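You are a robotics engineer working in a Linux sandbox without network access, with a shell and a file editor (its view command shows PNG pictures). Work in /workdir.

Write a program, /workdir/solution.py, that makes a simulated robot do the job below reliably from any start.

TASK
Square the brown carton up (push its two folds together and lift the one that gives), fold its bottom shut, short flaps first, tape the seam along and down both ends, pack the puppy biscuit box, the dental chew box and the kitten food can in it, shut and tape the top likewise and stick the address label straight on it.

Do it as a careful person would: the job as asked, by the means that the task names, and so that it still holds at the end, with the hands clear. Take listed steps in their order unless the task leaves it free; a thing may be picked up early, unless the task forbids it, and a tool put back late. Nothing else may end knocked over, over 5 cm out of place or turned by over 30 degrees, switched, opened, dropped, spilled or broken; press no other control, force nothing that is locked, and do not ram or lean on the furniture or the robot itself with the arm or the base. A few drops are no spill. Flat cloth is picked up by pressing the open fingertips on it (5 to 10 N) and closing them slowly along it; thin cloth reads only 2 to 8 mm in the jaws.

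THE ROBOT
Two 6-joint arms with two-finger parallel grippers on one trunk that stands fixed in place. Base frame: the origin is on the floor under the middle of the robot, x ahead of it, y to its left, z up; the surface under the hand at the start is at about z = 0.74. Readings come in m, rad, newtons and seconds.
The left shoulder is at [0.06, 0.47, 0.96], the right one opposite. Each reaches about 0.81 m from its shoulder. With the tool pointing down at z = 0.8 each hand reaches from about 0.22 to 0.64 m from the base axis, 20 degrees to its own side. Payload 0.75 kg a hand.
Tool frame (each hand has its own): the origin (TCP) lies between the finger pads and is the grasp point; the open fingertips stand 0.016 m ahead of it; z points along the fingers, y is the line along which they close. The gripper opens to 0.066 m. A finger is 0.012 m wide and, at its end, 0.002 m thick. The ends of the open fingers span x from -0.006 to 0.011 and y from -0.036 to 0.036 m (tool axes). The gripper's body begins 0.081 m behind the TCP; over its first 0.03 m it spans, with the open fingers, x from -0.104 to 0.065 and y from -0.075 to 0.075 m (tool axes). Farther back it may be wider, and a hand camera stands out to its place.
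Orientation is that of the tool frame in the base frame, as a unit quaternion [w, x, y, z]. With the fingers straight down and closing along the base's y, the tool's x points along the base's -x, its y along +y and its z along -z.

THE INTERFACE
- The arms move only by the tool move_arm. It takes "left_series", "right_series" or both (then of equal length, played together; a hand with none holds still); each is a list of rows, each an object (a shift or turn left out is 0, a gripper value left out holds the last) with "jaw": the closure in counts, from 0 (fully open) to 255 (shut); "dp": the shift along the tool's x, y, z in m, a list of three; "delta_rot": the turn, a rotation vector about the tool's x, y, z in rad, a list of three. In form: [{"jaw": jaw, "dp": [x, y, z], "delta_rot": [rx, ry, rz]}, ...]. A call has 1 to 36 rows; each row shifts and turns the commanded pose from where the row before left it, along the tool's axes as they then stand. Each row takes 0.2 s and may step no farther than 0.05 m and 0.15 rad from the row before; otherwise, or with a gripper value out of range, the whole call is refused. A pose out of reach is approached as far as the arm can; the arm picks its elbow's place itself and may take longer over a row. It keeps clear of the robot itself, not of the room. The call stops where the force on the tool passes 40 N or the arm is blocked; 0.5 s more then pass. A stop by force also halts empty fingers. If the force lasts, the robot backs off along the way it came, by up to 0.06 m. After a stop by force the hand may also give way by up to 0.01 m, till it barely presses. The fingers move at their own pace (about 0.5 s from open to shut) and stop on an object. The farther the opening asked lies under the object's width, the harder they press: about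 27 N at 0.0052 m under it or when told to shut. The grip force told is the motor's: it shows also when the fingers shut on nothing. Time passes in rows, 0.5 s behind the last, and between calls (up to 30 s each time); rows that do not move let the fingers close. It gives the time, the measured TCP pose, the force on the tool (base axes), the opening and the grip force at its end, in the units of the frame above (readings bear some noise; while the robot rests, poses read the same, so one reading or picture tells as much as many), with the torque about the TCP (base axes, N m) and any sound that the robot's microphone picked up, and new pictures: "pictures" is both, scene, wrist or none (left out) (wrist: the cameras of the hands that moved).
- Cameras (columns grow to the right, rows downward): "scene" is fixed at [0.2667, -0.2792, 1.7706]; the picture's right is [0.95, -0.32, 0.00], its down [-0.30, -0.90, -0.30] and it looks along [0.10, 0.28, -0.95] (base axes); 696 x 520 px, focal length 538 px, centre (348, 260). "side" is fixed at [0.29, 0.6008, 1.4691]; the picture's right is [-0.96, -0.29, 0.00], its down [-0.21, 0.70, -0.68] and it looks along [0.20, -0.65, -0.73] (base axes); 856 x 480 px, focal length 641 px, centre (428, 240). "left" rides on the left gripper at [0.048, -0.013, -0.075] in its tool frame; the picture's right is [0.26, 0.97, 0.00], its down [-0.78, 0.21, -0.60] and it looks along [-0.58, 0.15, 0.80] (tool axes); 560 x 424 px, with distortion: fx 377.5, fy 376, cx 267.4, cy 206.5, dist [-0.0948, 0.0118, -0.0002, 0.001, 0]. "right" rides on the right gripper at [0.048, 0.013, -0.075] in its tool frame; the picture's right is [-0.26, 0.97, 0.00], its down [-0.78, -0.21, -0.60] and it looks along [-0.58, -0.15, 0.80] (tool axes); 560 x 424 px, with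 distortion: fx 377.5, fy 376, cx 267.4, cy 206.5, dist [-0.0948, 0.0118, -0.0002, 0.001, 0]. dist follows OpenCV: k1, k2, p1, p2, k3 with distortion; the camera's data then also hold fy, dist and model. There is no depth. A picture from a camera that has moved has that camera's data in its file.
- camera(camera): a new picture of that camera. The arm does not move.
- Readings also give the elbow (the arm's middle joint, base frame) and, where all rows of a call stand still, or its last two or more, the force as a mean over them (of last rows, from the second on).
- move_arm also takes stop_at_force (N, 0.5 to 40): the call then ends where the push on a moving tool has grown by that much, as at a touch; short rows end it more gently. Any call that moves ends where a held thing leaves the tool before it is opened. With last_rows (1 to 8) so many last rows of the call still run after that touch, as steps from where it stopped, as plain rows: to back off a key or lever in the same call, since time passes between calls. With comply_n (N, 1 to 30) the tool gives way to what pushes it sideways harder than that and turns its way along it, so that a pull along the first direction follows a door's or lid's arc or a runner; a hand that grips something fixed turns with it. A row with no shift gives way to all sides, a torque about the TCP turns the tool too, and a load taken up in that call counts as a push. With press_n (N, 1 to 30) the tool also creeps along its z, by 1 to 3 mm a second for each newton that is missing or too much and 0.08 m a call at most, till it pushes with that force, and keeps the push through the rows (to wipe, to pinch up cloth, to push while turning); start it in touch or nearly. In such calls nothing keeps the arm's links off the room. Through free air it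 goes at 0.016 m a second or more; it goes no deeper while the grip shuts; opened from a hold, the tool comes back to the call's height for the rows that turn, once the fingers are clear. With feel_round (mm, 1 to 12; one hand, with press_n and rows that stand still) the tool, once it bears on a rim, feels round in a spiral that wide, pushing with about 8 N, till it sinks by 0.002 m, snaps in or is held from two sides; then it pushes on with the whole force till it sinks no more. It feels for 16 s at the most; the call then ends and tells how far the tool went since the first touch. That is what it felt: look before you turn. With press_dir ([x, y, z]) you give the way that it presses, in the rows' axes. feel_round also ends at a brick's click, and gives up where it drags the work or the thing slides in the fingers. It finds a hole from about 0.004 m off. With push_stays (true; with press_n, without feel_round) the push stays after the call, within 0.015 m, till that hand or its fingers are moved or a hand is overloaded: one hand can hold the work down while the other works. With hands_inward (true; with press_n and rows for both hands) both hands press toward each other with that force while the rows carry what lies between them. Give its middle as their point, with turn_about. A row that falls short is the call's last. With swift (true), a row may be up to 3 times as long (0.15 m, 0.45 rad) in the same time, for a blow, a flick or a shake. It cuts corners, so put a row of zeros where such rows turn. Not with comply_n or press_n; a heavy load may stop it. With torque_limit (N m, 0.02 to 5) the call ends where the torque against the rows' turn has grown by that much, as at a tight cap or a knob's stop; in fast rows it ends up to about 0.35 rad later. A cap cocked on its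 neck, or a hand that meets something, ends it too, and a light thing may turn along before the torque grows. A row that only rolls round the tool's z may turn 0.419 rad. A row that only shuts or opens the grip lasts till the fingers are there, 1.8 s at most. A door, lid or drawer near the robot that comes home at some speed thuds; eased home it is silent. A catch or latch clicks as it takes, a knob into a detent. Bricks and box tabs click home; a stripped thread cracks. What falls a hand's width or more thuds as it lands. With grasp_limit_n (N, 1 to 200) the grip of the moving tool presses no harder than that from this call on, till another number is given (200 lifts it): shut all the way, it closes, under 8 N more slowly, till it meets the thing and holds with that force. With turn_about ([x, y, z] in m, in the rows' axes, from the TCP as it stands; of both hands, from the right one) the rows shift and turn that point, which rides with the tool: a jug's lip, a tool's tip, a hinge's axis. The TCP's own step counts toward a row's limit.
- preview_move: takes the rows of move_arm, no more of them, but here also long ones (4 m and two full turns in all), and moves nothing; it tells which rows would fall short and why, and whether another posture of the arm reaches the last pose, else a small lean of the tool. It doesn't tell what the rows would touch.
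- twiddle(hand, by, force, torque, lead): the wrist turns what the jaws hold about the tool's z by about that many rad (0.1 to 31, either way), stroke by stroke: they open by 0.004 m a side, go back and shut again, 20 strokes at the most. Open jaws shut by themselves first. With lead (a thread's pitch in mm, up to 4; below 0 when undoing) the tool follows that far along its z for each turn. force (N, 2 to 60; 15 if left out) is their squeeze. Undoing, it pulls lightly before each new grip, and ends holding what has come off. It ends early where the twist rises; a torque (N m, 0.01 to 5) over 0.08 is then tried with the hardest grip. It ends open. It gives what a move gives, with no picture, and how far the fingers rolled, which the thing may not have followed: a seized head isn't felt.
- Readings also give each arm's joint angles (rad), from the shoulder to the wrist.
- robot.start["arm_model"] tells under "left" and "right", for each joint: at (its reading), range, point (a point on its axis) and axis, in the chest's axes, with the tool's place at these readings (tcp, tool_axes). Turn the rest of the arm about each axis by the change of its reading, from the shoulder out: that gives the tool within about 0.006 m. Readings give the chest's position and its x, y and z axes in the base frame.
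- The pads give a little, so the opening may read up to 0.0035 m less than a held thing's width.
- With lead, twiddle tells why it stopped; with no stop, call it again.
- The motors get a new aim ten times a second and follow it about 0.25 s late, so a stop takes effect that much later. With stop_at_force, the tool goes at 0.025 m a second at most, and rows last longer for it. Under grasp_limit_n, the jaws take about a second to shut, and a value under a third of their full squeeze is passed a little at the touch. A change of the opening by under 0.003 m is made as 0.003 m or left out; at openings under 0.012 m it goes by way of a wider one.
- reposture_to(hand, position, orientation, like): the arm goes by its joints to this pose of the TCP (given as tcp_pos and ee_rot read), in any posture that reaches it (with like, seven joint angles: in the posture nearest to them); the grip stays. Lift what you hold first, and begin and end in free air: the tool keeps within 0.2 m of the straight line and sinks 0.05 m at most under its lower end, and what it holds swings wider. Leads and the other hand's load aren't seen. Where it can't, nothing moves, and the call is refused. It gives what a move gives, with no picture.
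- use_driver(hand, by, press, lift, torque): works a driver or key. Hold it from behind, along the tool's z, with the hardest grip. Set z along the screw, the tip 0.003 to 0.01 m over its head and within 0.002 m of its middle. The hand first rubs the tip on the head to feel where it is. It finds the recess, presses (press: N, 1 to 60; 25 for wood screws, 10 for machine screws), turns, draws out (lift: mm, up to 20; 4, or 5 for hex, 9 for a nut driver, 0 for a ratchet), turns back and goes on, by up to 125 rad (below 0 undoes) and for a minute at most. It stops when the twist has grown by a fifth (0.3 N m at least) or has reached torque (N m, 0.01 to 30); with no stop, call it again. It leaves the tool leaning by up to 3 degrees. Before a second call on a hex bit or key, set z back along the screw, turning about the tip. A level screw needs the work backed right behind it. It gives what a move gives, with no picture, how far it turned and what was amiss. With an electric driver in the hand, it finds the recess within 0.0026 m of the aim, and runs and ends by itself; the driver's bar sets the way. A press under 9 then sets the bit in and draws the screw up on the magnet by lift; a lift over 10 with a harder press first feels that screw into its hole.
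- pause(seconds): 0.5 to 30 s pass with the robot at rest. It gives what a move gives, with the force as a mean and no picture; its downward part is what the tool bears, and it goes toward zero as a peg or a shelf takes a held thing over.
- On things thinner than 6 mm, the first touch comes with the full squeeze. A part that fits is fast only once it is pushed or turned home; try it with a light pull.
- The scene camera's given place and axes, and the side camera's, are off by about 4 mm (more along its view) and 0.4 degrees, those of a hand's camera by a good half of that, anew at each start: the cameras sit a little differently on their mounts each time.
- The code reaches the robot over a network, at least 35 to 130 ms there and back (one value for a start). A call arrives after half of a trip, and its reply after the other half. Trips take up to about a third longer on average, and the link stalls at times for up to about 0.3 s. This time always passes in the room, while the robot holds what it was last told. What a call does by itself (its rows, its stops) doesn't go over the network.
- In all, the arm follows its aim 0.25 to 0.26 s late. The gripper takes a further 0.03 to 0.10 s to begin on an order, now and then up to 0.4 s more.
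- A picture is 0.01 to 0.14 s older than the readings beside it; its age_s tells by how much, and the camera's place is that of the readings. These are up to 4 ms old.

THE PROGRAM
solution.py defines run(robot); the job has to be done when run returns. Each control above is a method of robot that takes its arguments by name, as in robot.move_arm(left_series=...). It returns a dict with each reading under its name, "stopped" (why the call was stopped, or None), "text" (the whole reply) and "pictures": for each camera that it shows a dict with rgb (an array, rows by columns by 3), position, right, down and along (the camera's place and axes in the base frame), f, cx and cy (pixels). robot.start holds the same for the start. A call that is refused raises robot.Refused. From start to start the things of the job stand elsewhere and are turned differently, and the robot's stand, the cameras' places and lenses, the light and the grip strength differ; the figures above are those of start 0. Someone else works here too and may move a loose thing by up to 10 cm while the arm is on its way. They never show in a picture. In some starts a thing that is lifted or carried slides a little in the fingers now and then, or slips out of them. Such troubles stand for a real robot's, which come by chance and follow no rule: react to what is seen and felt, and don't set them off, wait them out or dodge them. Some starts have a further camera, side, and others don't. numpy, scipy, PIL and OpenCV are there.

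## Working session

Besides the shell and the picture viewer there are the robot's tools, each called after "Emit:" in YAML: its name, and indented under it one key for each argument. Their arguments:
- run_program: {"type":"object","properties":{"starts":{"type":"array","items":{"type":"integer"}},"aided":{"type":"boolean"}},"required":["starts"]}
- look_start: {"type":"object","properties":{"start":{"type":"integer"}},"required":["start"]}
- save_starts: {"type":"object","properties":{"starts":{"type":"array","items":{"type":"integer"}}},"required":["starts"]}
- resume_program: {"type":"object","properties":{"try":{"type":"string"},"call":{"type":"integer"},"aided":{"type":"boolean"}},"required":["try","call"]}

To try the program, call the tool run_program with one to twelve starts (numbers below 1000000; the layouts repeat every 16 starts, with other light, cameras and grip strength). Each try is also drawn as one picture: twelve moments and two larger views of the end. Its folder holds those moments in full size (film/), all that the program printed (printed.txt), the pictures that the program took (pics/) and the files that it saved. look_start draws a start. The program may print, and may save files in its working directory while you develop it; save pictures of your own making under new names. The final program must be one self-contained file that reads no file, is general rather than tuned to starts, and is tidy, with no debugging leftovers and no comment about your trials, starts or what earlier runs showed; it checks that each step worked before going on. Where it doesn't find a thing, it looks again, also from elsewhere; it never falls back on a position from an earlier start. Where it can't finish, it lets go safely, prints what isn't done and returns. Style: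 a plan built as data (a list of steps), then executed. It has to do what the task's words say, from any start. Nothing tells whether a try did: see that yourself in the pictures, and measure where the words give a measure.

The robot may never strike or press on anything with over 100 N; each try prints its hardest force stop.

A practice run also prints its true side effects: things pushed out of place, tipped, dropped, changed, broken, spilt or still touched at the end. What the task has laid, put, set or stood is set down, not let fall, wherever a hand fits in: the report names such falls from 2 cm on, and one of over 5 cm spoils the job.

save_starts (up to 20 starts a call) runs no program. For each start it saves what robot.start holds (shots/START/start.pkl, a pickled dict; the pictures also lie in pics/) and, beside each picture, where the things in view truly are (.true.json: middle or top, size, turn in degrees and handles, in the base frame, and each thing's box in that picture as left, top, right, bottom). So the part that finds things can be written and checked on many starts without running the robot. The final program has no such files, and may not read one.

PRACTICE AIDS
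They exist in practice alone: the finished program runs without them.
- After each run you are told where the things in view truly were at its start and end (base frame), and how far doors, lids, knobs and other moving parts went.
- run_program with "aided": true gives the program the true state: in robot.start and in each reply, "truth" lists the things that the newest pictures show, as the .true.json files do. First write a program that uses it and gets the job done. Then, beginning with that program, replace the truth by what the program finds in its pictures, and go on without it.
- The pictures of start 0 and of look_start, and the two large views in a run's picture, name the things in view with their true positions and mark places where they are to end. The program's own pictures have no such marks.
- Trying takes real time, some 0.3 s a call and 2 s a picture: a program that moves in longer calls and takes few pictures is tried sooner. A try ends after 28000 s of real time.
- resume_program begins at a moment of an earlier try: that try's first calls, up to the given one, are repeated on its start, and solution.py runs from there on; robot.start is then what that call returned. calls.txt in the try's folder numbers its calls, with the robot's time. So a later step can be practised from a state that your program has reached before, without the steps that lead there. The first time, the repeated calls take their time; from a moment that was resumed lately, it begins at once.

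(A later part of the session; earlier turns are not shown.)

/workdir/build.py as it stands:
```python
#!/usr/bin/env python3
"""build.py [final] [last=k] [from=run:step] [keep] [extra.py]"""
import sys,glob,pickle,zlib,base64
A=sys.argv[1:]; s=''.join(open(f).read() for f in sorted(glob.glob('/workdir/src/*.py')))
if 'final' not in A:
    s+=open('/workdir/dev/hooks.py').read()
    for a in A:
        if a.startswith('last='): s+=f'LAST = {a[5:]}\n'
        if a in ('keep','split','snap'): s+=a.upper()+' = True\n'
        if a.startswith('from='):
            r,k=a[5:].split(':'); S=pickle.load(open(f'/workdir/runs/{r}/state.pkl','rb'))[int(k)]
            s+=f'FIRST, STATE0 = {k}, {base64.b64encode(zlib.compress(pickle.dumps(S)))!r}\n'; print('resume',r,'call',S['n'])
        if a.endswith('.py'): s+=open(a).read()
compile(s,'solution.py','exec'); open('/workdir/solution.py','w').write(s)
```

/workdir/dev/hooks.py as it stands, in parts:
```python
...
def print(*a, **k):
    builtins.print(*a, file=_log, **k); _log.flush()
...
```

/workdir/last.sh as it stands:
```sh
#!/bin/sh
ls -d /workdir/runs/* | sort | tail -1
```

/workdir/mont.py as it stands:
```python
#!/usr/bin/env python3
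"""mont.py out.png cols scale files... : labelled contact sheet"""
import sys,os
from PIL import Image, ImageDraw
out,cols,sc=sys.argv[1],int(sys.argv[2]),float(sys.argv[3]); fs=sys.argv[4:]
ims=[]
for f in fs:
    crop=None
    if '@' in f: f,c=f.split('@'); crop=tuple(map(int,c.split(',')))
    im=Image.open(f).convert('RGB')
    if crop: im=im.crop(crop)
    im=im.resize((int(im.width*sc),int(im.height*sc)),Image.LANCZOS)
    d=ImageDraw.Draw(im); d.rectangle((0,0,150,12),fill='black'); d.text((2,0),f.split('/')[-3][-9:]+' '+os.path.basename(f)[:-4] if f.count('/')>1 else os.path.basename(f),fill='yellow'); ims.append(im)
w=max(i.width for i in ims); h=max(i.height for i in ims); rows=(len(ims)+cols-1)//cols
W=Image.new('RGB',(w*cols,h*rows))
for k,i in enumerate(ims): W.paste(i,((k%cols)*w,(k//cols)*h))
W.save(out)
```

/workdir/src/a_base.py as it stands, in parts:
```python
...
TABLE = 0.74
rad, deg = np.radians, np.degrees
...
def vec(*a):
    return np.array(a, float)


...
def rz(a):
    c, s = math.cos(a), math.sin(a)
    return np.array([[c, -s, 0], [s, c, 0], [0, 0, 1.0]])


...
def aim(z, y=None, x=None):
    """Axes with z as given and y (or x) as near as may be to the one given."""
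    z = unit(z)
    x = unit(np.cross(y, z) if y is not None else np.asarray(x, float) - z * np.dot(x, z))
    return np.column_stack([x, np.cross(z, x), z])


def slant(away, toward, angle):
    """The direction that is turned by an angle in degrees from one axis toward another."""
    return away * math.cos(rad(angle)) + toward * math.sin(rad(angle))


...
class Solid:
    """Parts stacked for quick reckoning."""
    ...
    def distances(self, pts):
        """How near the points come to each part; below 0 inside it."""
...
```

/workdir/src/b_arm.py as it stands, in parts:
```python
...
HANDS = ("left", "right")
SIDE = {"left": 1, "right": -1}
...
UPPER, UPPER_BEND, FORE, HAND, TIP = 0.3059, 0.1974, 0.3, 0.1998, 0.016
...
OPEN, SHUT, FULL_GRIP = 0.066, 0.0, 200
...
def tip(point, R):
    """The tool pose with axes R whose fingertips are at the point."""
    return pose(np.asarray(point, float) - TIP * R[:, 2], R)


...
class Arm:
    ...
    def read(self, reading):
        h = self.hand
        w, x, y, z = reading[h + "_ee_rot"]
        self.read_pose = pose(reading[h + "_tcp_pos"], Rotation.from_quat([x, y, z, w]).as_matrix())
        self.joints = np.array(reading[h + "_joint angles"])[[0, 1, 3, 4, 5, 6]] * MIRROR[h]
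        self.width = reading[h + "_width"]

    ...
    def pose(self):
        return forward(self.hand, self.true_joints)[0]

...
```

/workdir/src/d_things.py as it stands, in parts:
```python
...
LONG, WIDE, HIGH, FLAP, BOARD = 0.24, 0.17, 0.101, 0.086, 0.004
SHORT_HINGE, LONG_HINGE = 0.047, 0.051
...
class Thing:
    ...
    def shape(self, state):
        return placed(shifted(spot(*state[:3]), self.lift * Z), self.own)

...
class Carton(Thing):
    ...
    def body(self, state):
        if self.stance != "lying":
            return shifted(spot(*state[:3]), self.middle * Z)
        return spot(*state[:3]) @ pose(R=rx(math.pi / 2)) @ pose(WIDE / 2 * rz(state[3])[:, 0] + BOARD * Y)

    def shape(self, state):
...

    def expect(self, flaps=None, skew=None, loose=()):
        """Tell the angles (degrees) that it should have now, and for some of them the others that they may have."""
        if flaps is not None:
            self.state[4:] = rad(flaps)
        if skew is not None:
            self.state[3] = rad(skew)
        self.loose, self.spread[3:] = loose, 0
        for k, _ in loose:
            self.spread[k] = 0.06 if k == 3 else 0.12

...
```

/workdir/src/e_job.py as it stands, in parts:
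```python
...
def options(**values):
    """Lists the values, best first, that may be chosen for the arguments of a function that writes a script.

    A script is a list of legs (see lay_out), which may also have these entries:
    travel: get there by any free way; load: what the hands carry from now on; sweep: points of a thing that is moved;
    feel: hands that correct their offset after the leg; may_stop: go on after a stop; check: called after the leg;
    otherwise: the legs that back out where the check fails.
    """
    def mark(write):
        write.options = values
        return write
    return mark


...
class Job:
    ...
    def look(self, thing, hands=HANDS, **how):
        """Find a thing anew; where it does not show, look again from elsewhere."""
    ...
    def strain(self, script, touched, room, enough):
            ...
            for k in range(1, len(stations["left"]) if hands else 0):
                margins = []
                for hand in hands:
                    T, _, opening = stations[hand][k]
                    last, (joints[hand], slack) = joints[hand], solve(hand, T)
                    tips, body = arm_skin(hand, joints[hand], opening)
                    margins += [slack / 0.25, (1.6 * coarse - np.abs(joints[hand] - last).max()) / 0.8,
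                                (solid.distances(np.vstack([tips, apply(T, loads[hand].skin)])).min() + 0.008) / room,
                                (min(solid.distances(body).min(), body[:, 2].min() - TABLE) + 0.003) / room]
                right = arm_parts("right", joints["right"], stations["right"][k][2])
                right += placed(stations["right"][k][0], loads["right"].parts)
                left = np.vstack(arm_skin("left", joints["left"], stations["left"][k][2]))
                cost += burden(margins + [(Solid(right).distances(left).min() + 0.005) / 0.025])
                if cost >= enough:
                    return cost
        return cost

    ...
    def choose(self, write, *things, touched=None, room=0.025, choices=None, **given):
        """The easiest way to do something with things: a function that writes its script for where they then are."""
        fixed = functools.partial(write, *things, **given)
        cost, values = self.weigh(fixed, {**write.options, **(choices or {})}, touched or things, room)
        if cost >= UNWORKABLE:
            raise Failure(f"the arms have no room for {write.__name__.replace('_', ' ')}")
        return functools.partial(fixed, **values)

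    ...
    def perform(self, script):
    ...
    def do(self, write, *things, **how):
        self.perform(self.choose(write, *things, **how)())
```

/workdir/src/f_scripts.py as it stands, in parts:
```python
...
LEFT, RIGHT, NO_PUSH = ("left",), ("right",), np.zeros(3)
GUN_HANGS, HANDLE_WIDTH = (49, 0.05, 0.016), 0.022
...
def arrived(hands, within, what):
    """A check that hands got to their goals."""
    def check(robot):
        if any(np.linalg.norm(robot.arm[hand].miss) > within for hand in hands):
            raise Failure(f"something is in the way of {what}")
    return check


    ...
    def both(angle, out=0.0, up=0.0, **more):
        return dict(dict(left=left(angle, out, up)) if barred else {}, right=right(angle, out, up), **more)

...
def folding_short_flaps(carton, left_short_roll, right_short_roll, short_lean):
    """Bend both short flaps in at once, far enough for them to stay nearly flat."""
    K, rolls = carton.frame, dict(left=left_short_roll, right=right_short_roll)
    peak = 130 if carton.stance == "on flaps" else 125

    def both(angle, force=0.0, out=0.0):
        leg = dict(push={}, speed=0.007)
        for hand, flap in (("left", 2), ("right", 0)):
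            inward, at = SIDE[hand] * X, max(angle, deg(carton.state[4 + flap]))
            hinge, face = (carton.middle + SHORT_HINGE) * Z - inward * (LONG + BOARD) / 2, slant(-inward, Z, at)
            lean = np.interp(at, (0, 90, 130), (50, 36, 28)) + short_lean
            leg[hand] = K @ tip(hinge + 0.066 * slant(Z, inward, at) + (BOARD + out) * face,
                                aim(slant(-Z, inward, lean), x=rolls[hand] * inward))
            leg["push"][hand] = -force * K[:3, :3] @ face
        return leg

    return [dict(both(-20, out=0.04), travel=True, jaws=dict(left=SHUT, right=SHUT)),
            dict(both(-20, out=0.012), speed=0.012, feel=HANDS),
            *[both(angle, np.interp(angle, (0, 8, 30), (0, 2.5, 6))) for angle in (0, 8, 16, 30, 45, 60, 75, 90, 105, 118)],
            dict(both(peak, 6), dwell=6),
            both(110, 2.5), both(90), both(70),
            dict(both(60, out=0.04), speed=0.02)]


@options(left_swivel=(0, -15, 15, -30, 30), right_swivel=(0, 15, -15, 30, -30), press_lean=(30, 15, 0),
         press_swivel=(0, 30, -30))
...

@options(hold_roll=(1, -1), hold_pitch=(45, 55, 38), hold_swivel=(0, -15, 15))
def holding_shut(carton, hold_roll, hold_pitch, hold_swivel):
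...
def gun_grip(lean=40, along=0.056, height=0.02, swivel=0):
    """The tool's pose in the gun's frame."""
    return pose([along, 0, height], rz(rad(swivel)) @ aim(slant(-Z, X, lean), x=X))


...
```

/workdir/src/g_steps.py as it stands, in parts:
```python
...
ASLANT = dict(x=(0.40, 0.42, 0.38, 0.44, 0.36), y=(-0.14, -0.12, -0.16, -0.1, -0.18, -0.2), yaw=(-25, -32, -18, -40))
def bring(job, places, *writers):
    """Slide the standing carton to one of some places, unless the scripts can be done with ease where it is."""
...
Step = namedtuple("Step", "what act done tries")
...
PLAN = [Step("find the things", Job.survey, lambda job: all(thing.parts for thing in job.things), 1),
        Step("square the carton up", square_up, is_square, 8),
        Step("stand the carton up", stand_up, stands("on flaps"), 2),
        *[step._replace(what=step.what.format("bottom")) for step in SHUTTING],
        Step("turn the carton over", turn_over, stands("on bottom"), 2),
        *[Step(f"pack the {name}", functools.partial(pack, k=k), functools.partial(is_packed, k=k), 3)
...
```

```bash
cd /workdir; ls runs/097_start7/pics/*side.png | tr '\n' ' '; for r in 054 055 056; do echo "== $r"; cut -c1-170 runs/${r}_start0/log.txt | head -24; done
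```

```text
runs/097_start7/pics/139_side.png runs/097_start7/pics/151_side.png runs/097_start7/pics/154_side.png runs/097_start7/pics/156_side.png runs/097_start7/pics/159_side.png runs/097_start7/pics/161_side.png runs/097_start7/pics/163_side.png runs/097_start7/pics/165_side.png runs/097_start7/pics/167_side.png runs/097_start7/pics/169_side.png runs/097_start7/pics/172_side.png runs/097_start7/pics/174_side.png runs/097_start7/pics/176_side.png == 054
[56] touch t=144.7 C[0.465, -0.2, 0.742] yaw-92.0 tilt0 bw=90.8 lw=89.2 rw=89.2 
      l tip[ 0.47  -0.075  0.844] e[-0.  2. -0.] r[0.3 0.  0.1] F[-3.5  3.6  2. ] w0.0
      r tip[ 0.461 -0.327  0.845] e[ 0. -2.  1.] r[-0.4 -0.5  0.1] F[ 2.4 -0.3 -2.6] w0.0499
[57] squeeze t=145.6 C[0.465, -0.2, 0.742] yaw-92.0 tilt0 bw=91.8 lw=88.2 rw=88.2 
      l tip[ 0.467 -0.078  0.845] e[-3. -1.  1.] r[ 0.1  0.  -0.1] F[-2.4  5.6  2.4] w0.0
      r tip[ 0.461 -0.324  0.845] e[-0.  1.  1.] r[-0.3 -0.6  0.4] F[ 1.4 -3.8 -2.3] w0.0499
[58] 45 t=149.4 C[0.375, -0.177, 0.856] yaw-92.0 tilt45 bw=91.9 lw=88.1 rw=88.1 
      l tip[ 0.452 -0.059  0.93 ] e[-3. -2.  1.] r[ 0.  -0.1 -0.4] F[ 4.3 -0.8 -2.8] w0.0
      r tip[ 0.445 -0.305  0.93 ] e[-1.  0.  2.] r[-0.1 -0.6  0.4] F[ 2.2 -3.6 -3. ] w0.0499
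[60] 90 t=153.2 C[0.352, -0.158, 0.877] yaw-88.0 tilt59 bw=95.1 lw=84.9 rw=84.9 
      l tip[ 0.437 -0.038  0.93 ] e[-3. -1.  1.] r[-0.1 -0.1 -0.3] F[ 4.8 -0.4 -3.2] w0.0
      r tip[ 0.43  -0.284  0.93 ] e[-1.  1.  2.] r[-0.2 -0.4  0.2] F[ 2.3 -3.9 -1.6] w0.0499
[62] down t=155.8 C[0.352, -0.158, 0.859] yaw-89.0 tilt65 bw=94.1 ftf=8.1 lw=86.0 rw=86.0 
      l tip[ 0.439 -0.038  0.883] e[-1. -1.  6.] r[-0.2 -0.   0. ] F[-2.5  4.6  2.9] w0.0
      r tip[ 0.429 -0.284  0.878] e[-2.  1.  1.] r[0.1 0.1 0.5] F[-1.6 -1.4  3.1] w0.0502
[63] relax t=156.7 C[0.389, -0.159, 0.874] yaw-87.0 tilt81 bw=94.6 ftf=2.6 lw=85.4 rw=85.4 
[64] off t=158.1 C[0.416, -0.163, 0.876] yaw-86.0 tilt90 bw=94.6 lw=85.4 rw=85.4 
      l tip[ 0.44  -0.007  0.88 ] e[-1.  0.  3.] r[-0.  -0.3 -0. ] F[ 2.9 -3.1 -3. ] w0.0
      r tip[ 0.43  -0.318  0.878] e[-0. -3.  1.] r[-0.1 -0.2  0.1] F[-1.8  1.1  1.8] w0.0499
None
[65] off t=158.9 C[0.416, -0.163, 0.876] yaw-86.0 tilt90 bw=94.6 lw=85.4 rw=85.4 
      l tip[ 0.44  -0.006  0.881] e[-1.  1.  4.] r[-0.1 -0.3 -0.1] F[ 3.3 -2.6 -1.8] w0.0
      r tip[ 0.43  -0.318  0.878] e[-0. -3.  1.] r[-0.1 -0.3  0.1] F[-2.2  0.8  1.8] w0.0499
None
== 055
{'name': 'brown carton right bottom flap', 'centre': [0.513, -0.284, 0.966], 'handles': [[0.485, -0.284, 1.001]], 'moves': 'turns', 'axis': [-1.0, 0.0, 0.0], 'pivot': [0.
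[array([0.192, 0.366, 1.313, 0.438, 1.391, 1.699]), array([ 0.192,  0.366,  1.313, -2.703, -1.391, -1.442])] [-0.296  0.445  1.989  1.372  1.739 -0.88 ]
[69] a0 t=172.2 C[0.416, -0.163, 0.876] yaw-86.0 tilt90 bw=94.6 lw=85.4 rw=85.4 
      r tip[ 0.512 -0.292  0.992] e[-1. -2.  1.] r[-0.1 -0.1  0.4] F[-4.9 -0.8 -1.2] w0.0
[70] a10 t=173.2 C[0.417, -0.153, 0.876] yaw-85.0 tilt90 bw=94.6 lw=85.4 rw=85.4 
      r tip[ 0.514 -0.281  0.992] e[ 1. -3.  1.] r[-0.2 -0.   0.2] F[-4.7 -2.2 -1.5] w0.0
[71] a20 t=174.4 C[0.418, -0.143, 0.876] yaw-84.0 tilt90 bw=94.6 lw=85.4 rw=85.4 
      r tip[ 0.513 -0.269  0.99 ] e[ 0. -2.  1.] r[-0.1 -0.1  0.2] F[-4.5 -1.3 -0.5] w0.0
[72] a30 t=175.4 C[0.418, -0.132, 0.876] yaw-84.0 tilt90 bw=94.7 lw=85.3 rw=85.3 
      r tip[ 0.515 -0.258  0.986] e[ 2. -3.  1.] r[-0.1 -0.1 -0.1] F[-3.2 -1.7 -0.4] w0.0
[73] a45 t=176.6 C[0.419, -0.117, 0.876] yaw-83.0 tilt90 bw=94.7 lw=85.3 rw=85.3 
      r tip[ 0.516 -0.242  0.977] e[ 3. -2.  2.] r[ 0.  -0.6 -0. ] F[-1.4 -0.3  0.9] w0.0
[74] a60 t=177.8 C[0.419, -0.108, 0.876] yaw-83.0 tilt90 bw=94.7 lw=85.3 rw=85.3 
      r tip[ 0.514 -0.232  0.963] e[ 1. -4.  0.] r[-0.  -0.4 -0.1] F[ 0.8 -0.5  1.1] w0.0
[75] a75 t=179.1 C[0.42, -0.102, 0.876] yaw-82.0 tilt90 bw=94.7 lw=85.3 rw=85.3 
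      r tip[ 0.515 -0.225  0.947] e[ 2. -5.  0.] r[-0.2 -0.3 -0.3] F[ 1.2 -1.4  0.8] w0.0
[76] a90 t=180.3 C[0.427, -0.102, 0.876] yaw-79.0 tilt90 bw=94.7 lw=85.3 rw=85.3 
      r tip[ 0.515 -0.222  0.929] e[ 2. -6. -0.] r[-0.1 -0.4 -0.1] F[ 1.1 -0.8  0.9] w0.0
[78] back t=183.5 C[0.427, -0.102, 0.876] yaw-79.0 tilt90 bw=94.7 lw=85.3 rw=85.3 
      r tip[ 0.514 -0.258  0.988] e[ 1. -3.  3.] r[ 0.1 -0.6 -0.1] F[ 0.6  0.7 -2.2] w0.0
[79] again t=188.1 C[0.435, -0.1, 0.876] yaw-78.0 tilt90 btf=7.1 bw=95.7 lw=84.3 rw=84.3 
      r tip[ 0.526 -0.218  0.92 ] e[12.  9. 36.] r[ 3.1 -3.6 -0.5] F[ 0.8  0.5 26.9] w0.0
[80] back t=191.6 C[0.43, -0.101, 0.876] yaw-77.0 tilt90 bw=95.6 lw=84.4 rw=84.4 
      r tip[ 0.513 -0.23   0.966] e[ 0. -2.  4.] r[ 0.3 -0.4  0.1] F[ 0.   0.2 -1.5] w0.0
== 056
[ 0.504 -0.162  0.876] [-0.078  0.997  0.   ]
{'brown carton left bottom flap': {'name': 'brown carton left bottom flap', 'centre': [0.494, -0.041, 0.966], 'handles': [[0.521, -0.041, 1.001]], 'moves': 'turns', 'axis
[array([-0.767,  0.672,  0.938, -0.388,  0.889,  0.601]), array([-0.767,  0.672,  0.938,  2.753, -0.889, -2.541])] [array([-0.843,  1.011,  0.494, -0.306,  0.963,  0.466]
[array([ 0.145,  0.259,  1.557,  0.619,  1.139, -1.377]), array([ 0.145,  0.259,  1.557, -2.523, -1.139,  1.765])] [array([ 0.299,  0.349,  1.621,  0.652,  0.928, -1.346]
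[69] a0 t=171.3 C[0.416, -0.163, 0.876] yaw-86.0 tilt90 bw=94.6 lw=85.4 rw=85.4 
      l tip[ 0.492 -0.036  0.986] e[-2.  0.  1.] r[ 0.3 -0.1 -0.2] F[-4.1  3.9 -1. ] w0.0
      r tip[ 0.512 -0.291  0.989] e[-2. -2.  4.] r[-0.2 -0.3  0.1] F[-4.  -0.5 -1.3] w0.0
[70] a10 t=172.4 C[0.416, -0.165, 0.876] yaw-85.0 tilt90 bw=94.6 lbf=3.5 lw=85.4 rbf=2.9 rw=85.4 
      l tip[ 0.498 -0.042  0.985] e[ 3.  4. -0.] r[ 0.5 -0.1  0.3] F[-4.8  6.4 -0.8] w0.0
      r tip[ 0.514 -0.285  0.986] e[ 1. -6.  1.] r[-0.4 -0.5 -0.3] F[-1.9 -2.5  0.3] w0.0
[71] a20 t=173.4 C[0.416, -0.165, 0.876] yaw-85.0 tilt90 bw=94.6 lbf=8.5 lw=85.4 rbf=7.7 rw=85.4 
      l tip[ 0.504 -0.048  0.983] e[ 9.  9. -0.] r[ 0.7 -0.2  0.9] F[-4.8  7.7 -0.9] w0.0
      r tip[ 0.514 -0.28   0.983] e[  2. -12.   0.] r[-0.6 -0.3 -0.9] F[-3.8 -3.7 -0.2] w0.0
[72] a30 t=174.4 C[0.416, -0.165, 0.876] yaw-85.0 tilt90 bw=94.6 lbf=14.0 lw=85.4 rbf=13.3 rw=85.4 
      l tip[ 0.511 -0.053  0.979] e[15. 14.  0.] r[ 0.8 -0.3  1.4] F[-4.6  9.2 -0.6] w0.0
      r tip[ 0.516 -0.274  0.979] e[  5. -16.   0.] r[-0.7 -0.3 -1.3] F[-1.9 -5.1  1.4] w0.0
[73] a45 t=175.7 C[0.416, -0.165, 0.876] yaw-85.0 tilt90 bw=94.6 lbf=26.5 lw=85.4 rbf=26.8 rw=85.4 
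      l tip[ 0.516 -0.064  0.974] e[19. 16.  4.] r[ 0.5 -0.4  1.8] F[-5.  10.8  0.9] w0.0
      r tip[ 0.518 -0.263  0.972] e[  8. -19.   2.] r[-0.5 -0.7 -1.7] F[ 0.9 -5.6  3.4] w0.0
[74] a60 t=176.9 C[0.415, -0.165, 0.876] yaw-85.0 tilt90 bw=94.6 lbf=41.2 lw=85.4 rbf=44.1 rw=85.4 
      l tip[ 0.516 -0.077  0.966] e[17. 15.  8.] r[-0.2 -0.7  1.7] F[-3.9  8.9  2.6] w0.0
      r tip[ 0.517 -0.249  0.963] e[  7. -16.   5.] r[-0.2 -0.9 -1.4] F[ 1.5 -4.3  5.7] w0.0
[75] a75 t=178.2 C[0.417, -0.166, 0.876] yaw-86.0 tilt90 bbf=-3.1 bw=94.2 fbf=-2.7 lbf=58.0 lw=85.8 rbf=60.3 rw=85.8 
      l tip[ 0.518 -0.087  0.956] e[19. 13. 11.] r[-0.7 -1.   1.8] F[1.6 4.1 7.3] w0.0
```

```bash
cd /workdir; cat > dev/x4.py <<'E'


def trial(job):
    carton = job.carton
    write = job.choose(folding_short_flaps, carton)
    s = write()
    job.perform(s)
    for dwell in (6, 30, 140):
        carton.state[4] = carton.state[6] = rad(60)
        s = write()
        k = next(i for i, l in enumerate(s) if l.get('dwell') == 6)
        s[k]['dwell'] = dwell
        print('dwell', dwell)
        job.perform(s[1:k+1]); job.perform(s[k+1:]); job.perform([dict(dwell=25)])
PLAN[3:] = [Step('trial', trial, lambda job: True, 1)]
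E
./build.py from=095_start7:3 dev/x4.py; ./mont.py v/m.png 3 1.0 runs/097_start7/pics/15[146]_side.png@250,20,750,400
```

```text
resume 095_start7 call 102
Traceback (most recent call last):
  File "/workdir/./mont.py", line 10, in <module>
    im=Image.open(f).convert('RGB')
       ~~~~~~~~~~^^^
    fp = builtins.open(filename, "rb")
FileNotFoundError: [Errno 2] No such file or directory: 'runs/097_start7/pics/15[146]_side.png'
```

Emit:
resume_program:
  try: "095_start7"
  call: 102
  aided: true

```text
start 7: the program ran to its end; ended at 276 s after 21 calls; force stops 0; side effects: none; picture: runs/098_start7/film.png
truly, at the start (base frame, m): brown carton middle [0.444, -0.113, 0.742], turned -96.0 degrees; puppy biscuit box middle [0.48, 0.149, 0.759], turned 88.0 degrees; brown carton inside top [0.4, -0.109, 0.828], turned -96.0 degrees; dental chew box middle [0.335, 0.221, 0.756], turned 1.0 degrees; kitten food can middle [0.356, 0.087, 0.759], turned 114.0 degrees; address label middle [0.595, 0.13, 0.815], turned -105.0 degrees; blue ball middle [0.389, 0.301, 0.762], turned -90.0 degrees; orange ball middle [0.327, 0.301, 0.762], turned -90.0 degrees; brown carton front bottom flap middle [0.351, -0.104, 0.742], turned to 0.0 degrees (shut 90.0, open 0.0); brown carton left bottom flap middle [0.358, -0.069, 0.749], turned to 0.0 degrees (shut 90.0, open 0.0); brown carton back bottom flap middle [0.335, -0.273, 0.752], turned to 0.0 degrees (shut 90.0, open 0.0); brown carton left wall middle [0.448, -0.078, 0.749], turned to 2.0 degrees (shut 90.0, open 0.0); yellow ball middle [0.389, 0.363, 0.762], turned -90.0 degrees; thumb nut middle [0.47, 0.27, 0.747], turned -90.0 degrees; green ball middle [0.327, 0.363, 0.762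], turned -90.0 degrees; ball stand middle [0.358, 0.332, 0.744], turned -90.0 degrees
truly, at the end (base frame, m): brown carton middle [0.316, -0.158, 0.876], turned -87.0 degrees; puppy biscuit box middle [0.48, 0.149, 0.759], turned 88.0 degrees; brown carton inside top [0.403, -0.154, 0.921], turned -87.0 degrees; dental chew box middle [0.335, 0.221, 0.756], turned 1.0 degrees; address label middle [0.595, 0.13, 0.815], turned -105.0 degrees; brown carton right bottom flap middle [0.408, -0.236, 0.931], turned to 80.2 degrees (shut 90.0, open 0.0); brown carton left bottom flap middle [0.398, -0.078, 0.93], turned to 80.6 degrees (shut 90.0, open 0.0); brown carton right wall middle [0.409, -0.279, 0.876], turned to 87.7 degrees (shut 90.0, open 0.0); brown carton front bottom flap middle [0.316, -0.158, 0.97], turned to -0.2 degrees (shut 90.0, open 0.0); brown carton back bottom flap middle [0.49, -0.157, 0.97], turned to -0.1 degrees (shut 90.0, open 0.0); brown carton left wall middle [0.398, -0.035, 0.876], turned to 87.7 degrees (shut 90.0, open 0.0); brown carton back wall middle [0.49, -0.157, 0.876], turned to 92.3 degrees (shut 90.0, open 0.0); brown carton right top flap middle [0.408, -0.278, 0.787], turned to 1.3 degrees (shut 90.0, open 0.0); brown carton left top flap middle [0.398, -0.035, 0.787], turned to 0.0 degrees (shut 90.0, open 0.0); brown carton back top flap middle [0.49, -0.157, 0.783], turned to 0.3 degrees (shut 90.0, open 0.0); brown carton front top flap middle [0.317, -0.158, 0.783], turned to 1.2 degrees (shut 90.0, open 0.0)
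truly, parts that move: brown carton front bottom flap turns from 90 (shut) to 0 (open) degrees: 0 at the start, -0.2 to 0.1 on the way, -0.2 at the end; brown carton left bottom flap turns from 90 (shut) to 0 (open) degrees: 0 at the start, 0 to 132.8 on the way, 80.6 at the end; brown carton back bottom flap turns from 90 (shut) to 0 (open) degrees: 0 at the start, -0.1 to 0 on the way, -0.1 at the end; brown carton left wall turns from 90 (shut) to 0 (open) degrees: 2 at the start, 2 to 88.4 on the way, 87.7 at the end; brown carton right bottom flap turns from 90 (shut) to 0 (open) degrees: -0 at the start, -0 to 132.3 on the way, 80.2 at the end; brown carton right wall turns from 90 (shut) to 0 (open) degrees: 88 at the start, 87.7 to 88.4 on the way, 87.7 at the end; brown carton back wall turns from 90 (shut) to 0 (open) degrees: 92 at the start, 91.6 to 92.3 on the way, 92.3 at the end; brown carton left top flap turns from 90 (shut) to 0 (open) degrees: 0 at the start, 0 to 0 on the way, 0 at the end
```

```bash
cd /workdir; d=$(./last.sh); cut -c1-190 $d/log.txt
```

```text
STEP 3 trial [102] t=0
  plan folding_short_flaps 0.0 
   .[104] l[397,-24,991] m[0,0,0] F[-3,4,0] w0 r[406,-298,990] m[-3,0,1] F[1,-1,0] w0 C[315,-159,876] y-88 t90 wall=88  
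   .[106] l[398,-73,995] m[0,1,3] F[3,-4,-1] w0 r[404,-246,995] m[0,0,0] F[0,1,-2] w0 C[313,-159,876] y-88 t90 wall=88 lb=73 rb=73  
dwell 6
   .[107] l[399,-87,971] m[0,2,1] F[-4,4,0] w0 r[404,-232,971] m[0,-1,-1] F[0,0,2] w0 C[313,-159,876] y-88 t90 wall=88 lb=73 rb=73  
   .[108] l[399,-91,885] m[2,-1,-3] F[3,-7,8] w0 r[404,-228,885] m[-1,2,0] F[-1,2,12] w0 C[315,-159,876] y-88 t90 wall=88 lb=132 rb=132  
   .[109] l[398,-73,995] m[0,-2,3] F[4,-5,1] w0 r[404,-246,995] m[1,2,0] F[0,1,-3] w0 C[315,-159,876] y-88 t90 wall=88 lb=77 rb=77  
   .[110]  C[315,-159,876] y-88 t90 wall=88 lb=77 rb=77  
dwell 30
   .[111] l[399,-87,971] m[1,-1,1] F[-4,5,-1] w0 r[404,-232,971] m[2,1,0] F[1,0,2] w0 C[315,-159,876] y-88 t90 wall=88 lb=77 rb=77  
   .[113] l[399,-91,885] m[2,0,-4] F[2,-8,9] w0 r[404,-228,885] m[-1,1,1] F[0,3,14] w0 C[316,-158,876] y-88 t90 wall=88 lb=132 rb=132  
   .[114] l[398,-73,995] m[1,0,3] F[4,-5,1] w0 r[404,-246,995] m[1,1,1] F[1,0,-2] w0 C[316,-158,876] y-88 t90 wall=88 lb=80 rb=80  
   .[115]  C[316,-158,876] y-88 t90 wall=88 lb=80 rb=80  
dwell 140
   .[116] l[399,-87,971] m[0,0,-2] F[-4,4,0] w0 r[404,-232,971] m[1,1,0] F[1,-1,2] w0 C[316,-158,876] y-88 t90 wall=88 lb=80 rb=80  
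   .[121] l[399,-91,885] m[2,1,-2] F[3,-6,7] w0 r[404,-228,885] m[-3,1,0] F[-3,4,13] w0 C[316,-158,876] y-87 t90 wall=88 lb=133 rb=132  
   .[122] l[398,-73,995] m[0,-1,4] F[3,-5,0] w0 r[404,-246,995] m[0,0,1] F[0,0,-2] w0 C[316,-158,876] y-87 t90 wall=88 lb=81 rb=80  
   .[123]  C[316,-158,876] y-87 t90 wall=88 lb=81 rb=80  
ALL DONE
END [123] t=276.3
```

View /workdir/v/m.png

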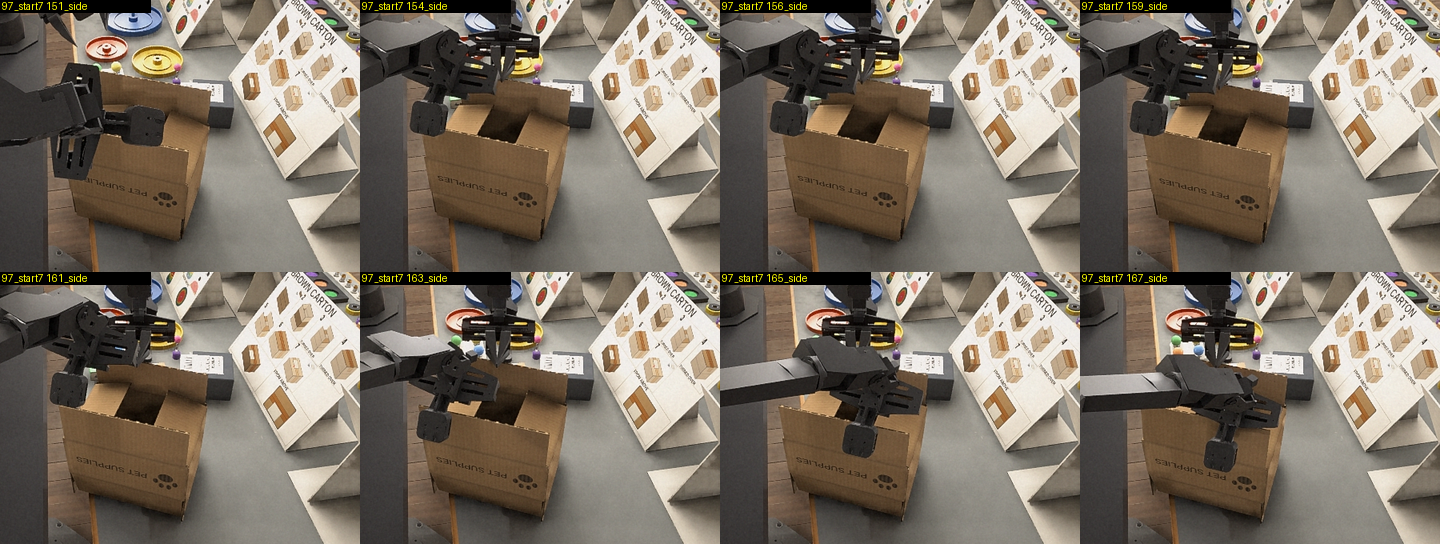

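```bash
cd /workdir; python3 - <<'E'
import re
p='src/f_scripts.py'; s=open(p).read()
a=s.index('@options(left_swivel=(0, -15, 15, -30, 30)'); b=s.index('@options(hold_roll')
new='''@options(left_swivel=(0, -15, 15, -30, 30), right_swivel=(0, 15, -15, 30, -30), press_roll=(1, -1),
         press_lean=(0, -8, 8, -15), press_swivel=(0, 15, -15), press_lane=(-0.04, -0.03, -0.02, -0.05))
def folding_long_flaps(carton, left_swivel, right_swivel, press_roll, press_lean, press_swivel, press_lane):
    """Fold the long flaps down by their edges, so that the carton does not slide. The short flaps, which would jam
    the first one, are pressed flat in turn meanwhile. The right hand stays on its flap."""
    K, swivels, places = carton.frame, dict(left=left_swivel, right=right_swivel), dict(left=-0.005, right=0.04)

    def edges(hands, angle, pitch, force, back, up=0.0, **more):
        """The fingers' flank lies on the flap's edge, back from their tips; below 0 the tips lie on the flap."""
        leg = dict(dict(push={}, speed=0.006), **more)
        for hand in hands:
            inward, flap = -SIDE[hand] * Y, 2 - SIDE[hand]
            at = max(angle, deg(carton.state[4 + flap]))
            edge = vec(places[hand], 0, carton.middle + LONG_HINGE + up + 0.002 * math.sin(rad(at)))
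            edge += FLAP * slant(Z, inward, at) - inward * ((WIDE + BOARD) / 2 - min(back, 0))
            R = rz(rad(swivels[hand])) @ aim(slant(inward, -Z, pitch), x=-Z)
            leg[hand] = K @ pose(edge - R @ vec(0.003 + 0.32 * max(back, 0), 0, TIP - max(back, 0)), R)
            leg["push"][hand] = force * K[:3, :3] @ slant(-Z, inward, max(18 - pitch, 0))
        return leg

    def landing(hand):
        return [edges((hand,), -20, 4, 0, 0.025, 0.016, speed=0.012, feel=(hand,)),
                edges((hand,), -20, 4, 4, 0.025, 0.004, feel=(hand,)), edges((hand,), -20, 4, 6, 0.025, 0.004, feel=(hand,))]

    def press(end, z, force=0.0, **more):
        R = rz(rad(press_swivel)) @ aim(slant(-Z, Y, press_lean), x=press_roll * Y)
        return dict(right=K @ tip([end * 0.055, press_lane, carton.middle + SHORT_HINGE + z], R),
                    push=dict(right=-force * Z), shun=flaps, **more)

    flaps = [carton.flap(3), carton.flap(1), carton.flap(1, 35)]
    over = 0.018 + FLAP * math.cos(min(carton.state[4], carton.state[6], math.pi / 2))
    return [dict(edges(LEFT, -20, 4, 0, 0.025, 0.045), right=press(1, 0.12)["right"], travel=True,
                 jaws=dict(left=SHUT, right=SHUT)),
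            *landing("left"), edges(LEFT, 12, 4, 8, 0.025, 0.004),
            press(1, over, feel=RIGHT), press(1, -0.005, 3, speed=0.005),
            edges(LEFT, 22, 4, 9, 0.025, 0.004),
            press(1, over, speed=0.01), press(-1, over), press(-1, -0.005, 3, speed=0.005),
            edges(LEFT, 30, 4, 9, 0.025, 0.004), edges(LEFT, 38, 4, 8, 0.025, 0.004),
            press(-1, 0.12),
            edges(LEFT, 45, 4, 8, 0.022, 0.004), edges(LEFT, 55, 20, 7, 0.012),
            edges(RIGHT, -20, 4, 0, 0.025, 0.045, travel=True), *landing("right"),
            *[edges(RIGHT, angle, 4, 9, 0.025, 0.004) for angle in (12, 24, 35)],
            edges(RIGHT, 45, 4, 8, 0.022, 0.004), edges(RIGHT, 55, 20, 7, 0.012),
            edges(HANDS, 65, 30, 6, 0.005), edges(HANDS, 78, 38, 6, -0.007),
            edges(HANDS, 90, 45, 7, -0.018, dwell=6, check=arrived(HANDS, 0.014, "the long flaps")),
            dict(left=K[:3, :3] @ vec(0, 0.06, 0.09), push=dict(left=NO_PUSH, right=-12 * Z), speed=0.012)]


'''
s=s[:a]+new+s[b:]
s=s.replace('peak = 130 if carton.stance == "on flaps" else 125','peak = 136 if carton.stance == "on flaps" else 126')
s=s.replace('np.interp(at, (0, 90, 130), (50, 36, 28))','np.interp(at, (0, 90, 125, 136), (50, 36, 29, 23))')
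s=s.replace('dict(both(peak, 6), dwell=6)','dict(both(peak, 6), dwell=25)')
open(p,'w').write(s)
p='src/d_things.py'; s=open(p).read()
s=s.replace('''    def expect(self, flaps''','''    def flap(self, k, angle=None):
        """The part that is an upper flap, as it stands or at an angle in degrees."""
        return self.shape(self.state if angle is None else np.where(np.arange(8) == 4 + k, rad(angle), self.state))[3 * k + 1]

    def expect(self, flaps''')
open(p,'w').write(s)
p='src/e_job.py'; s=open(p).read()
s=s.replace('''                                (min(solid.distances(body).min(), body[:, 2].min() - TABLE) + 0.003) / room]
''','''                                (min(solid.distances(body).min(), body[:, 2].min() - TABLE) + 0.003) / room]
                    if "shun" in leg:
                        margins.append((Solid(leg["shun"]).distances(np.vstack([tips, body])).min() + 0.003) / room)
''')
s=s.replace('''    otherwise: the legs that back out where the check fails.''','''    otherwise: the legs that back out where the check fails; shun: parts of a handled thing that are not to be touched.''')
open(p,'w').write(s)
E
cat > dev/x3.py <<'E'


def trial(job):
    carton, gun = job.carton, job.gun
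    bring(job, ASLANT, folding_long_flaps, holding_shut, functools.partial(taping, gun=gun, grip=gun_grip(*GUN_HANGS)))
def trial2(job):
    global SPLIT, SNAP
    SPLIT = True
    job.do(folding_long_flaps, job.carton)
    job.carton.expect(flaps=(90, 53, 90, 90))
    job.do(holding_shut, job.carton)
    job.carton.expect(flaps=(90, 90, 90, 90), skew=90)
    job.look(job.carton, RIGHT)
PLAN[4:] = [Step('trial', trial, lambda job: True, 1), Step('trial', trial2, lambda job: True, 1)]
E
./build.py from=097_start7:5 dev/x3.py
```

```text
resume 097_start7 call 121
```

Emit:
resume_program:
  try: "097_start7"
  call: 121
  aided: true

```text
start 7: the program ran to its end; ended at 270 s after 37 calls; force stops 0; side effects: none; picture: runs/099_start7/film.png
truly, at the start (base frame, m): brown carton middle [0.444, -0.113, 0.742], turned -96.0 degrees; puppy biscuit box middle [0.48, 0.149, 0.759], turned 88.0 degrees; brown carton inside top [0.4, -0.109, 0.828], turned -96.0 degrees; dental chew box middle [0.335, 0.221, 0.756], turned 1.0 degrees; kitten food can middle [0.356, 0.087, 0.759], turned 114.0 degrees; address label middle [0.595, 0.13, 0.815], turned -105.0 degrees; blue ball middle [0.389, 0.301, 0.762], turned -90.0 degrees; orange ball middle [0.327, 0.301, 0.762], turned -90.0 degrees; brown carton front bottom flap middle [0.351, -0.104, 0.742], turned to 0.0 degrees (shut 90.0, open 0.0); brown carton left bottom flap middle [0.358, -0.069, 0.749], turned to 0.0 degrees (shut 90.0, open 0.0); brown carton back bottom flap middle [0.335, -0.273, 0.752], turned to 0.0 degrees (shut 90.0, open 0.0); brown carton left wall middle [0.448, -0.078, 0.749], turned to 2.0 degrees (shut 90.0, open 0.0); yellow ball middle [0.389, 0.363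, 0.762], turned -90.0 degrees; thumb nut middle [0.47, 0.27, 0.747], turned -90.0 degrees; green ball middle [0.327, 0.363, 0.762], turned -90.0 degrees; ball stand middle [0.358, 0.332, 0.744], turned -90.0 degrees
truly, at the end (base frame, m): brown carton middle [0.335, -0.213, 0.876], turned -28.0 degrees; puppy biscuit box middle [0.48, 0.149, 0.759], turned 88.0 degrees; brown carton inside top [0.377, -0.137, 0.921], turned -28.0 degrees; dental chew box middle [0.335, 0.221, 0.756], turned 1.0 degrees; kitten food can middle [0.356, 0.087, 0.759], turned 114.0 degrees; address label middle [0.595, 0.13, 0.815], turned -105.0 degrees; brown carton front bottom flap middle [0.348, -0.189, 0.961], turned to 38.5 degrees (shut 90.0, open 0.0); brown carton back bottom flap middle [0.406, -0.082, 0.963], turned to 34.7 degrees (shut 90.0, open 0.0); brown carton left bottom flap middle [0.307, -0.099, 0.926], turned to 86.0 degrees (shut 90.0, open 0.0); brown carton left wall middle [0.269, -0.078, 0.876], turned to 90.1 degrees (shut 90.0, open 0.0); brown carton back wall middle [0.418, -0.06, 0.876], turned to 89.9 degrees (shut 90.0, open 0.0); brown carton right bottom flap middle [0.446, -0.174, 0.926], turned to 86.5 degrees (shut 90.0, open 0.0); brown carton right wall middle [0.484, -0.194, 0.876], turned to 90.1 degrees (shut 90.0, open 0.0); brown carton front top flap middle [0.336, -0.212, 0.783], turned to 1.0 degrees (shut 90.0, open 0.0); brown carton left top flap middle [0.269, -0.078, 0.787], turned to 0.0 degrees (shut 90.0, open 0.0); brown carton back top flap middle [0.418, -0.06, 0.783], turned to 0.2 degrees (shut 90.0, open 0.0)
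truly, parts that move: brown carton front bottom flap turns from 90 (shut) to 0 (open) degrees: 0 at the start, -0.4 to 71.3 on the way, 38.5 at the end; brown carton left bottom flap turns from 90 (shut) to 0 (open) degrees: 0 at the start, 0 to 102.8 on the way, 86 at the end; brown carton back bottom flap turns from 90 (shut) to 0 (open) degrees: 0 at the start, -0.3 to 63.6 on the way, 34.7 at the end; brown carton left wall turns from 90 (shut) to 0 (open) degrees: 2 at the start, 2 to 92.1 on the way, 90.1 at the end; brown carton right bottom flap turns from 90 (shut) to 0 (open) degrees: 72.9 at the start, 72.7 to 100.5 on the way, 86.5 at the end; brown carton right wall turns from 90 (shut) to 0 (open) degrees: 88.1 at the start, 87.7 to 92.2 on the way, 90.1 at the end; brown carton back wall turns from 90 (shut) to 0 (open) degrees: 91.9 at the start, 87.8 to 92.3 on the way, 89.9 at the end; brown carton left top flap turns from 90 (shut) to 0 (open) degrees: 0 at the start, 0 to 0 on the way, 0 at the end
```

```bash
cd /workdir; d=$(./last.sh); cut -c1-190 $d/log.txt
```

```text
STEP 5 trial [121] t=0
  plan folding_long_flaps 0.5 left_swivel:15
   .[123] l[410,-87,1039] m[0,0,1] F[0,0,1] w0 C[341,-219,876] y-26 t90 wall=88 lb=73 rb=73  
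   .[124] l[410,-87,1027] m[0,0,1] F[1,-1,8] w0 C[341,-219,876] y-26 t90 wall=88 lb=73 rb=73  
   .[125] l[410,-87,1027] m[-1,1,1] F[6,-4,5] w0 C[343,-218,877] y-26 t90 wall=88 lb=73 rb=73  
   .[126] l[401,-104,1026] m[-1,-1,2] F[-3,7,10] w0 C[344,-229,876] y-26 t90 wall=90 bb=8 bt=-6 lb=73 rb=73  
   .[127] l[401,-104,1026] m[-1,-1,2] F[-2,7,10] w0 r[412,-203,970] m[-1,-1,0] F[1,0,2] w0 C[344,-229,876] y-26 t90 wall=90 bb=8 bt=-6 ft=4 lb=73 rb=73  
   .[128] l[401,-104,1026] m[-2,-2,1] F[-2,4,10] w0 r[412,-203,919] m[-2,0,-3] F[1,0,3] w0 C[344,-230,876] y-26 t90 wall=90 bb=8 bt=-6 ft=4 lb=73 rb=100  
   .[129] l[395,-117,1022] m[2,1,5] F[-2,6,14] w0 r[412,-203,919] m[-2,1,-4] F[1,0,2] w0 C[343,-231,876] y-25 t90 wall=88 bb=14 bt=-6 ft=4 lb=73 rb=100  
   .[130] l[395,-117,1022] m[3,1,5] F[-1,5,13] w0 r[412,-203,970] m[-1,1,1] F[1,0,-2] w0 C[343,-231,876] y-25 t90 wall=88 bb=14 bt=-6 ft=4 lb=74 rb=86  
   .[131] l[395,-117,1022] m[2,0,5] F[0,5,13] w0 r[313,-155,970] m[-1,0,2] F[2,3,1] w0 C[343,-231,876] y-25 t90 wall=88 bb=14 bt=-6 ft=4 lb=74 rb=86  
   .[132] l[395,-117,1022] m[2,0,4] F[0,4,12] w0 r[313,-155,919] m[-1,0,-3] F[1,2,3] w0 C[343,-231,876] y-25 t90 wall=88 bb=14 bt=-6 ft=4 lb=102 rb=86  
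   .[133] l[390,-127,1017] m[2,-1,6] F[0,1,14] w0 r[313,-155,919] m[-1,0,-4] F[0,0,3] w0 C[343,-232,876] y-25 t90 wall=89 bb=22 bt=-6 ft=4 lb=102 rb=86  
   .[134] l[386,-136,1010] m[0,-3,3] F[1,-1,10] w0 r[313,-155,919] m[-2,1,-4] F[1,1,2] w0 C[346,-226,876] y-26 t90 wall=89 bb=36 lb=103 rb=87  
   .[135] l[386,-136,1010] m[-1,-3,1] F[2,0,9] w0 r[313,-155,1044] m[-1,2,0] F[0,0,-2] w0 C[346,-224,876] y-26 t90 wall=89 bb=39 lb=86 rb=87  
   .[136] l[383,-140,1003] m[-5,-5,-6] F[0,0,7] w0 C[346,-216,876] y-26 t90 wall=89 bb=52 bt=3 lb=87 rb=88  
   .[137] l[381,-140,981] m[-4,-2,5] F[1,-2,5] w0 C[346,-209,876] y-26 t90 wall=89 bb=55 bt=6 lb=87 rb=88  
   .[140] l[381,-140,981] m[-3,-1,4] F[1,-2,2] w0 r[389,-216,1039] m[-1,1,-1] F[1,0,1] w0 C[346,-209,876] y-26 t90 wall=89 bb=54 bt=6 lb=87 rb=88  
   .[141] l[381,-140,981] m[-3,-1,4] F[2,-2,3] w0 r[389,-216,1027] m[-2,1,0] F[-1,0,8] w0 C[346,-209,876] y-26 t90 wall=89 bb=54 bt=6 lb=87 rb=88  
   .[142] l[381,-140,981] m[-3,-1,4] F[1,-2,4] w0 r[389,-216,1027] m[-2,2,0] F[-4,1,10] w0 C[346,-209,876] y-26 t90 wall=89 bb=54 bt=6 lb=87 rb=88  
   .[143] l[381,-140,981] m[-3,-1,4] F[0,-2,4] w0 r[397,-200,1026] m[-2,2,-1] F[-4,-2,13] w0 C[346,-209,876] y-26 t90 wall=89 bb=54 bt=6 fb=13 lb=87 rb=88  
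   .[144] l[381,-140,981] m[-3,-1,5] F[1,-2,5] w0 r[405,-184,1021] m[-1,4,-2] F[-4,1,13] w0 C[346,-209,876] y-26 t90 wall=89 bb=54 bt=6 fb=26 lb=87 rb=88  
   .[145] l[381,-140,981] m[-3,-2,6] F[2,-2,4] w0 r[411,-172,1013] m[-1,4,-3] F[-1,2,10] w0 C[346,-210,876] y-26 t90 wall=89 bb=54 bt=5 fb=38 lb=87 rb=88  
   .[146] l[381,-140,981] m[-5,-3,6] F[1,-3,5] w0 r[415,-164,1003] m[-1,4,-2] F[0,2,11] w0 C[345,-211,876] y-26 t90 wall=90 bb=53 bt=4 fb=48 lb=87 rb=88  
   .[147] l[381,-140,981] m[-8,-5,7] F[0,-6,6] w0 r[415,-163,981] m[-1,4,11] F[2,5,10] w0 C[343,-215,876] y-26 t90 wall=90 bb=52 fb=52 ft=4 lb=87 rb=88  
   .[148] l[379,-139,968] m[-13,-9,6] F[-2,-2,9] w0 r[415,-163,968] m[1,7,15] F[3,5,11] w0 C[342,-217,876] y-26 t90 wall=90 bb=61 fb=57 ft=5 lb=88 rb=88  
   .[149] l[380,-134,950] m[-22,-18,22] F[-1,-7,14] w0 r[413,-168,950] m[3,11,16] F[3,10,15] w0 C[337,-223,876] y-28 t90 wall=92 bb=61 bt=-3 fb=67 ft=8 lb=89 rb=89  
   .[150] l[384,-126,932] m[-33,-25,34] F[-5,-6,20] w0 r[409,-176,932] m[4,18,27] F[0,10,24] w0 C[331,-222,876] y-30 t90 wall=92 bb=64 bt=-3 fb=71 ft=8 lb=89 rb=89  
Trouble, trying to trial: something is in the way of the long flaps.
   .[151]  C[332,-220,876] y-30 t90 wall=92 bb=62 fb=71 ft=6 lb=89 rb=89  
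   .[152] l[350,-152,1026] m[0,-1,0] F[-3,5,0] w0 r[413,-158,1019] m[-4,1,1] F[1,-1,-2] w0 C[335,-213,876] y-28 t90 wall=90 bb=35 fb=38 lb=86 rb=86  
  see[158] brown carton q0.63/1 [374,-135] [-28,90,85,-20,86,38] err[-2,1,1] -0.1 | C[335,-213,876] y-28 t90 wall=90 bb=35 fb=38 lb=86 rb=86 
NOT DONE trial
END [158] t=269.5
```

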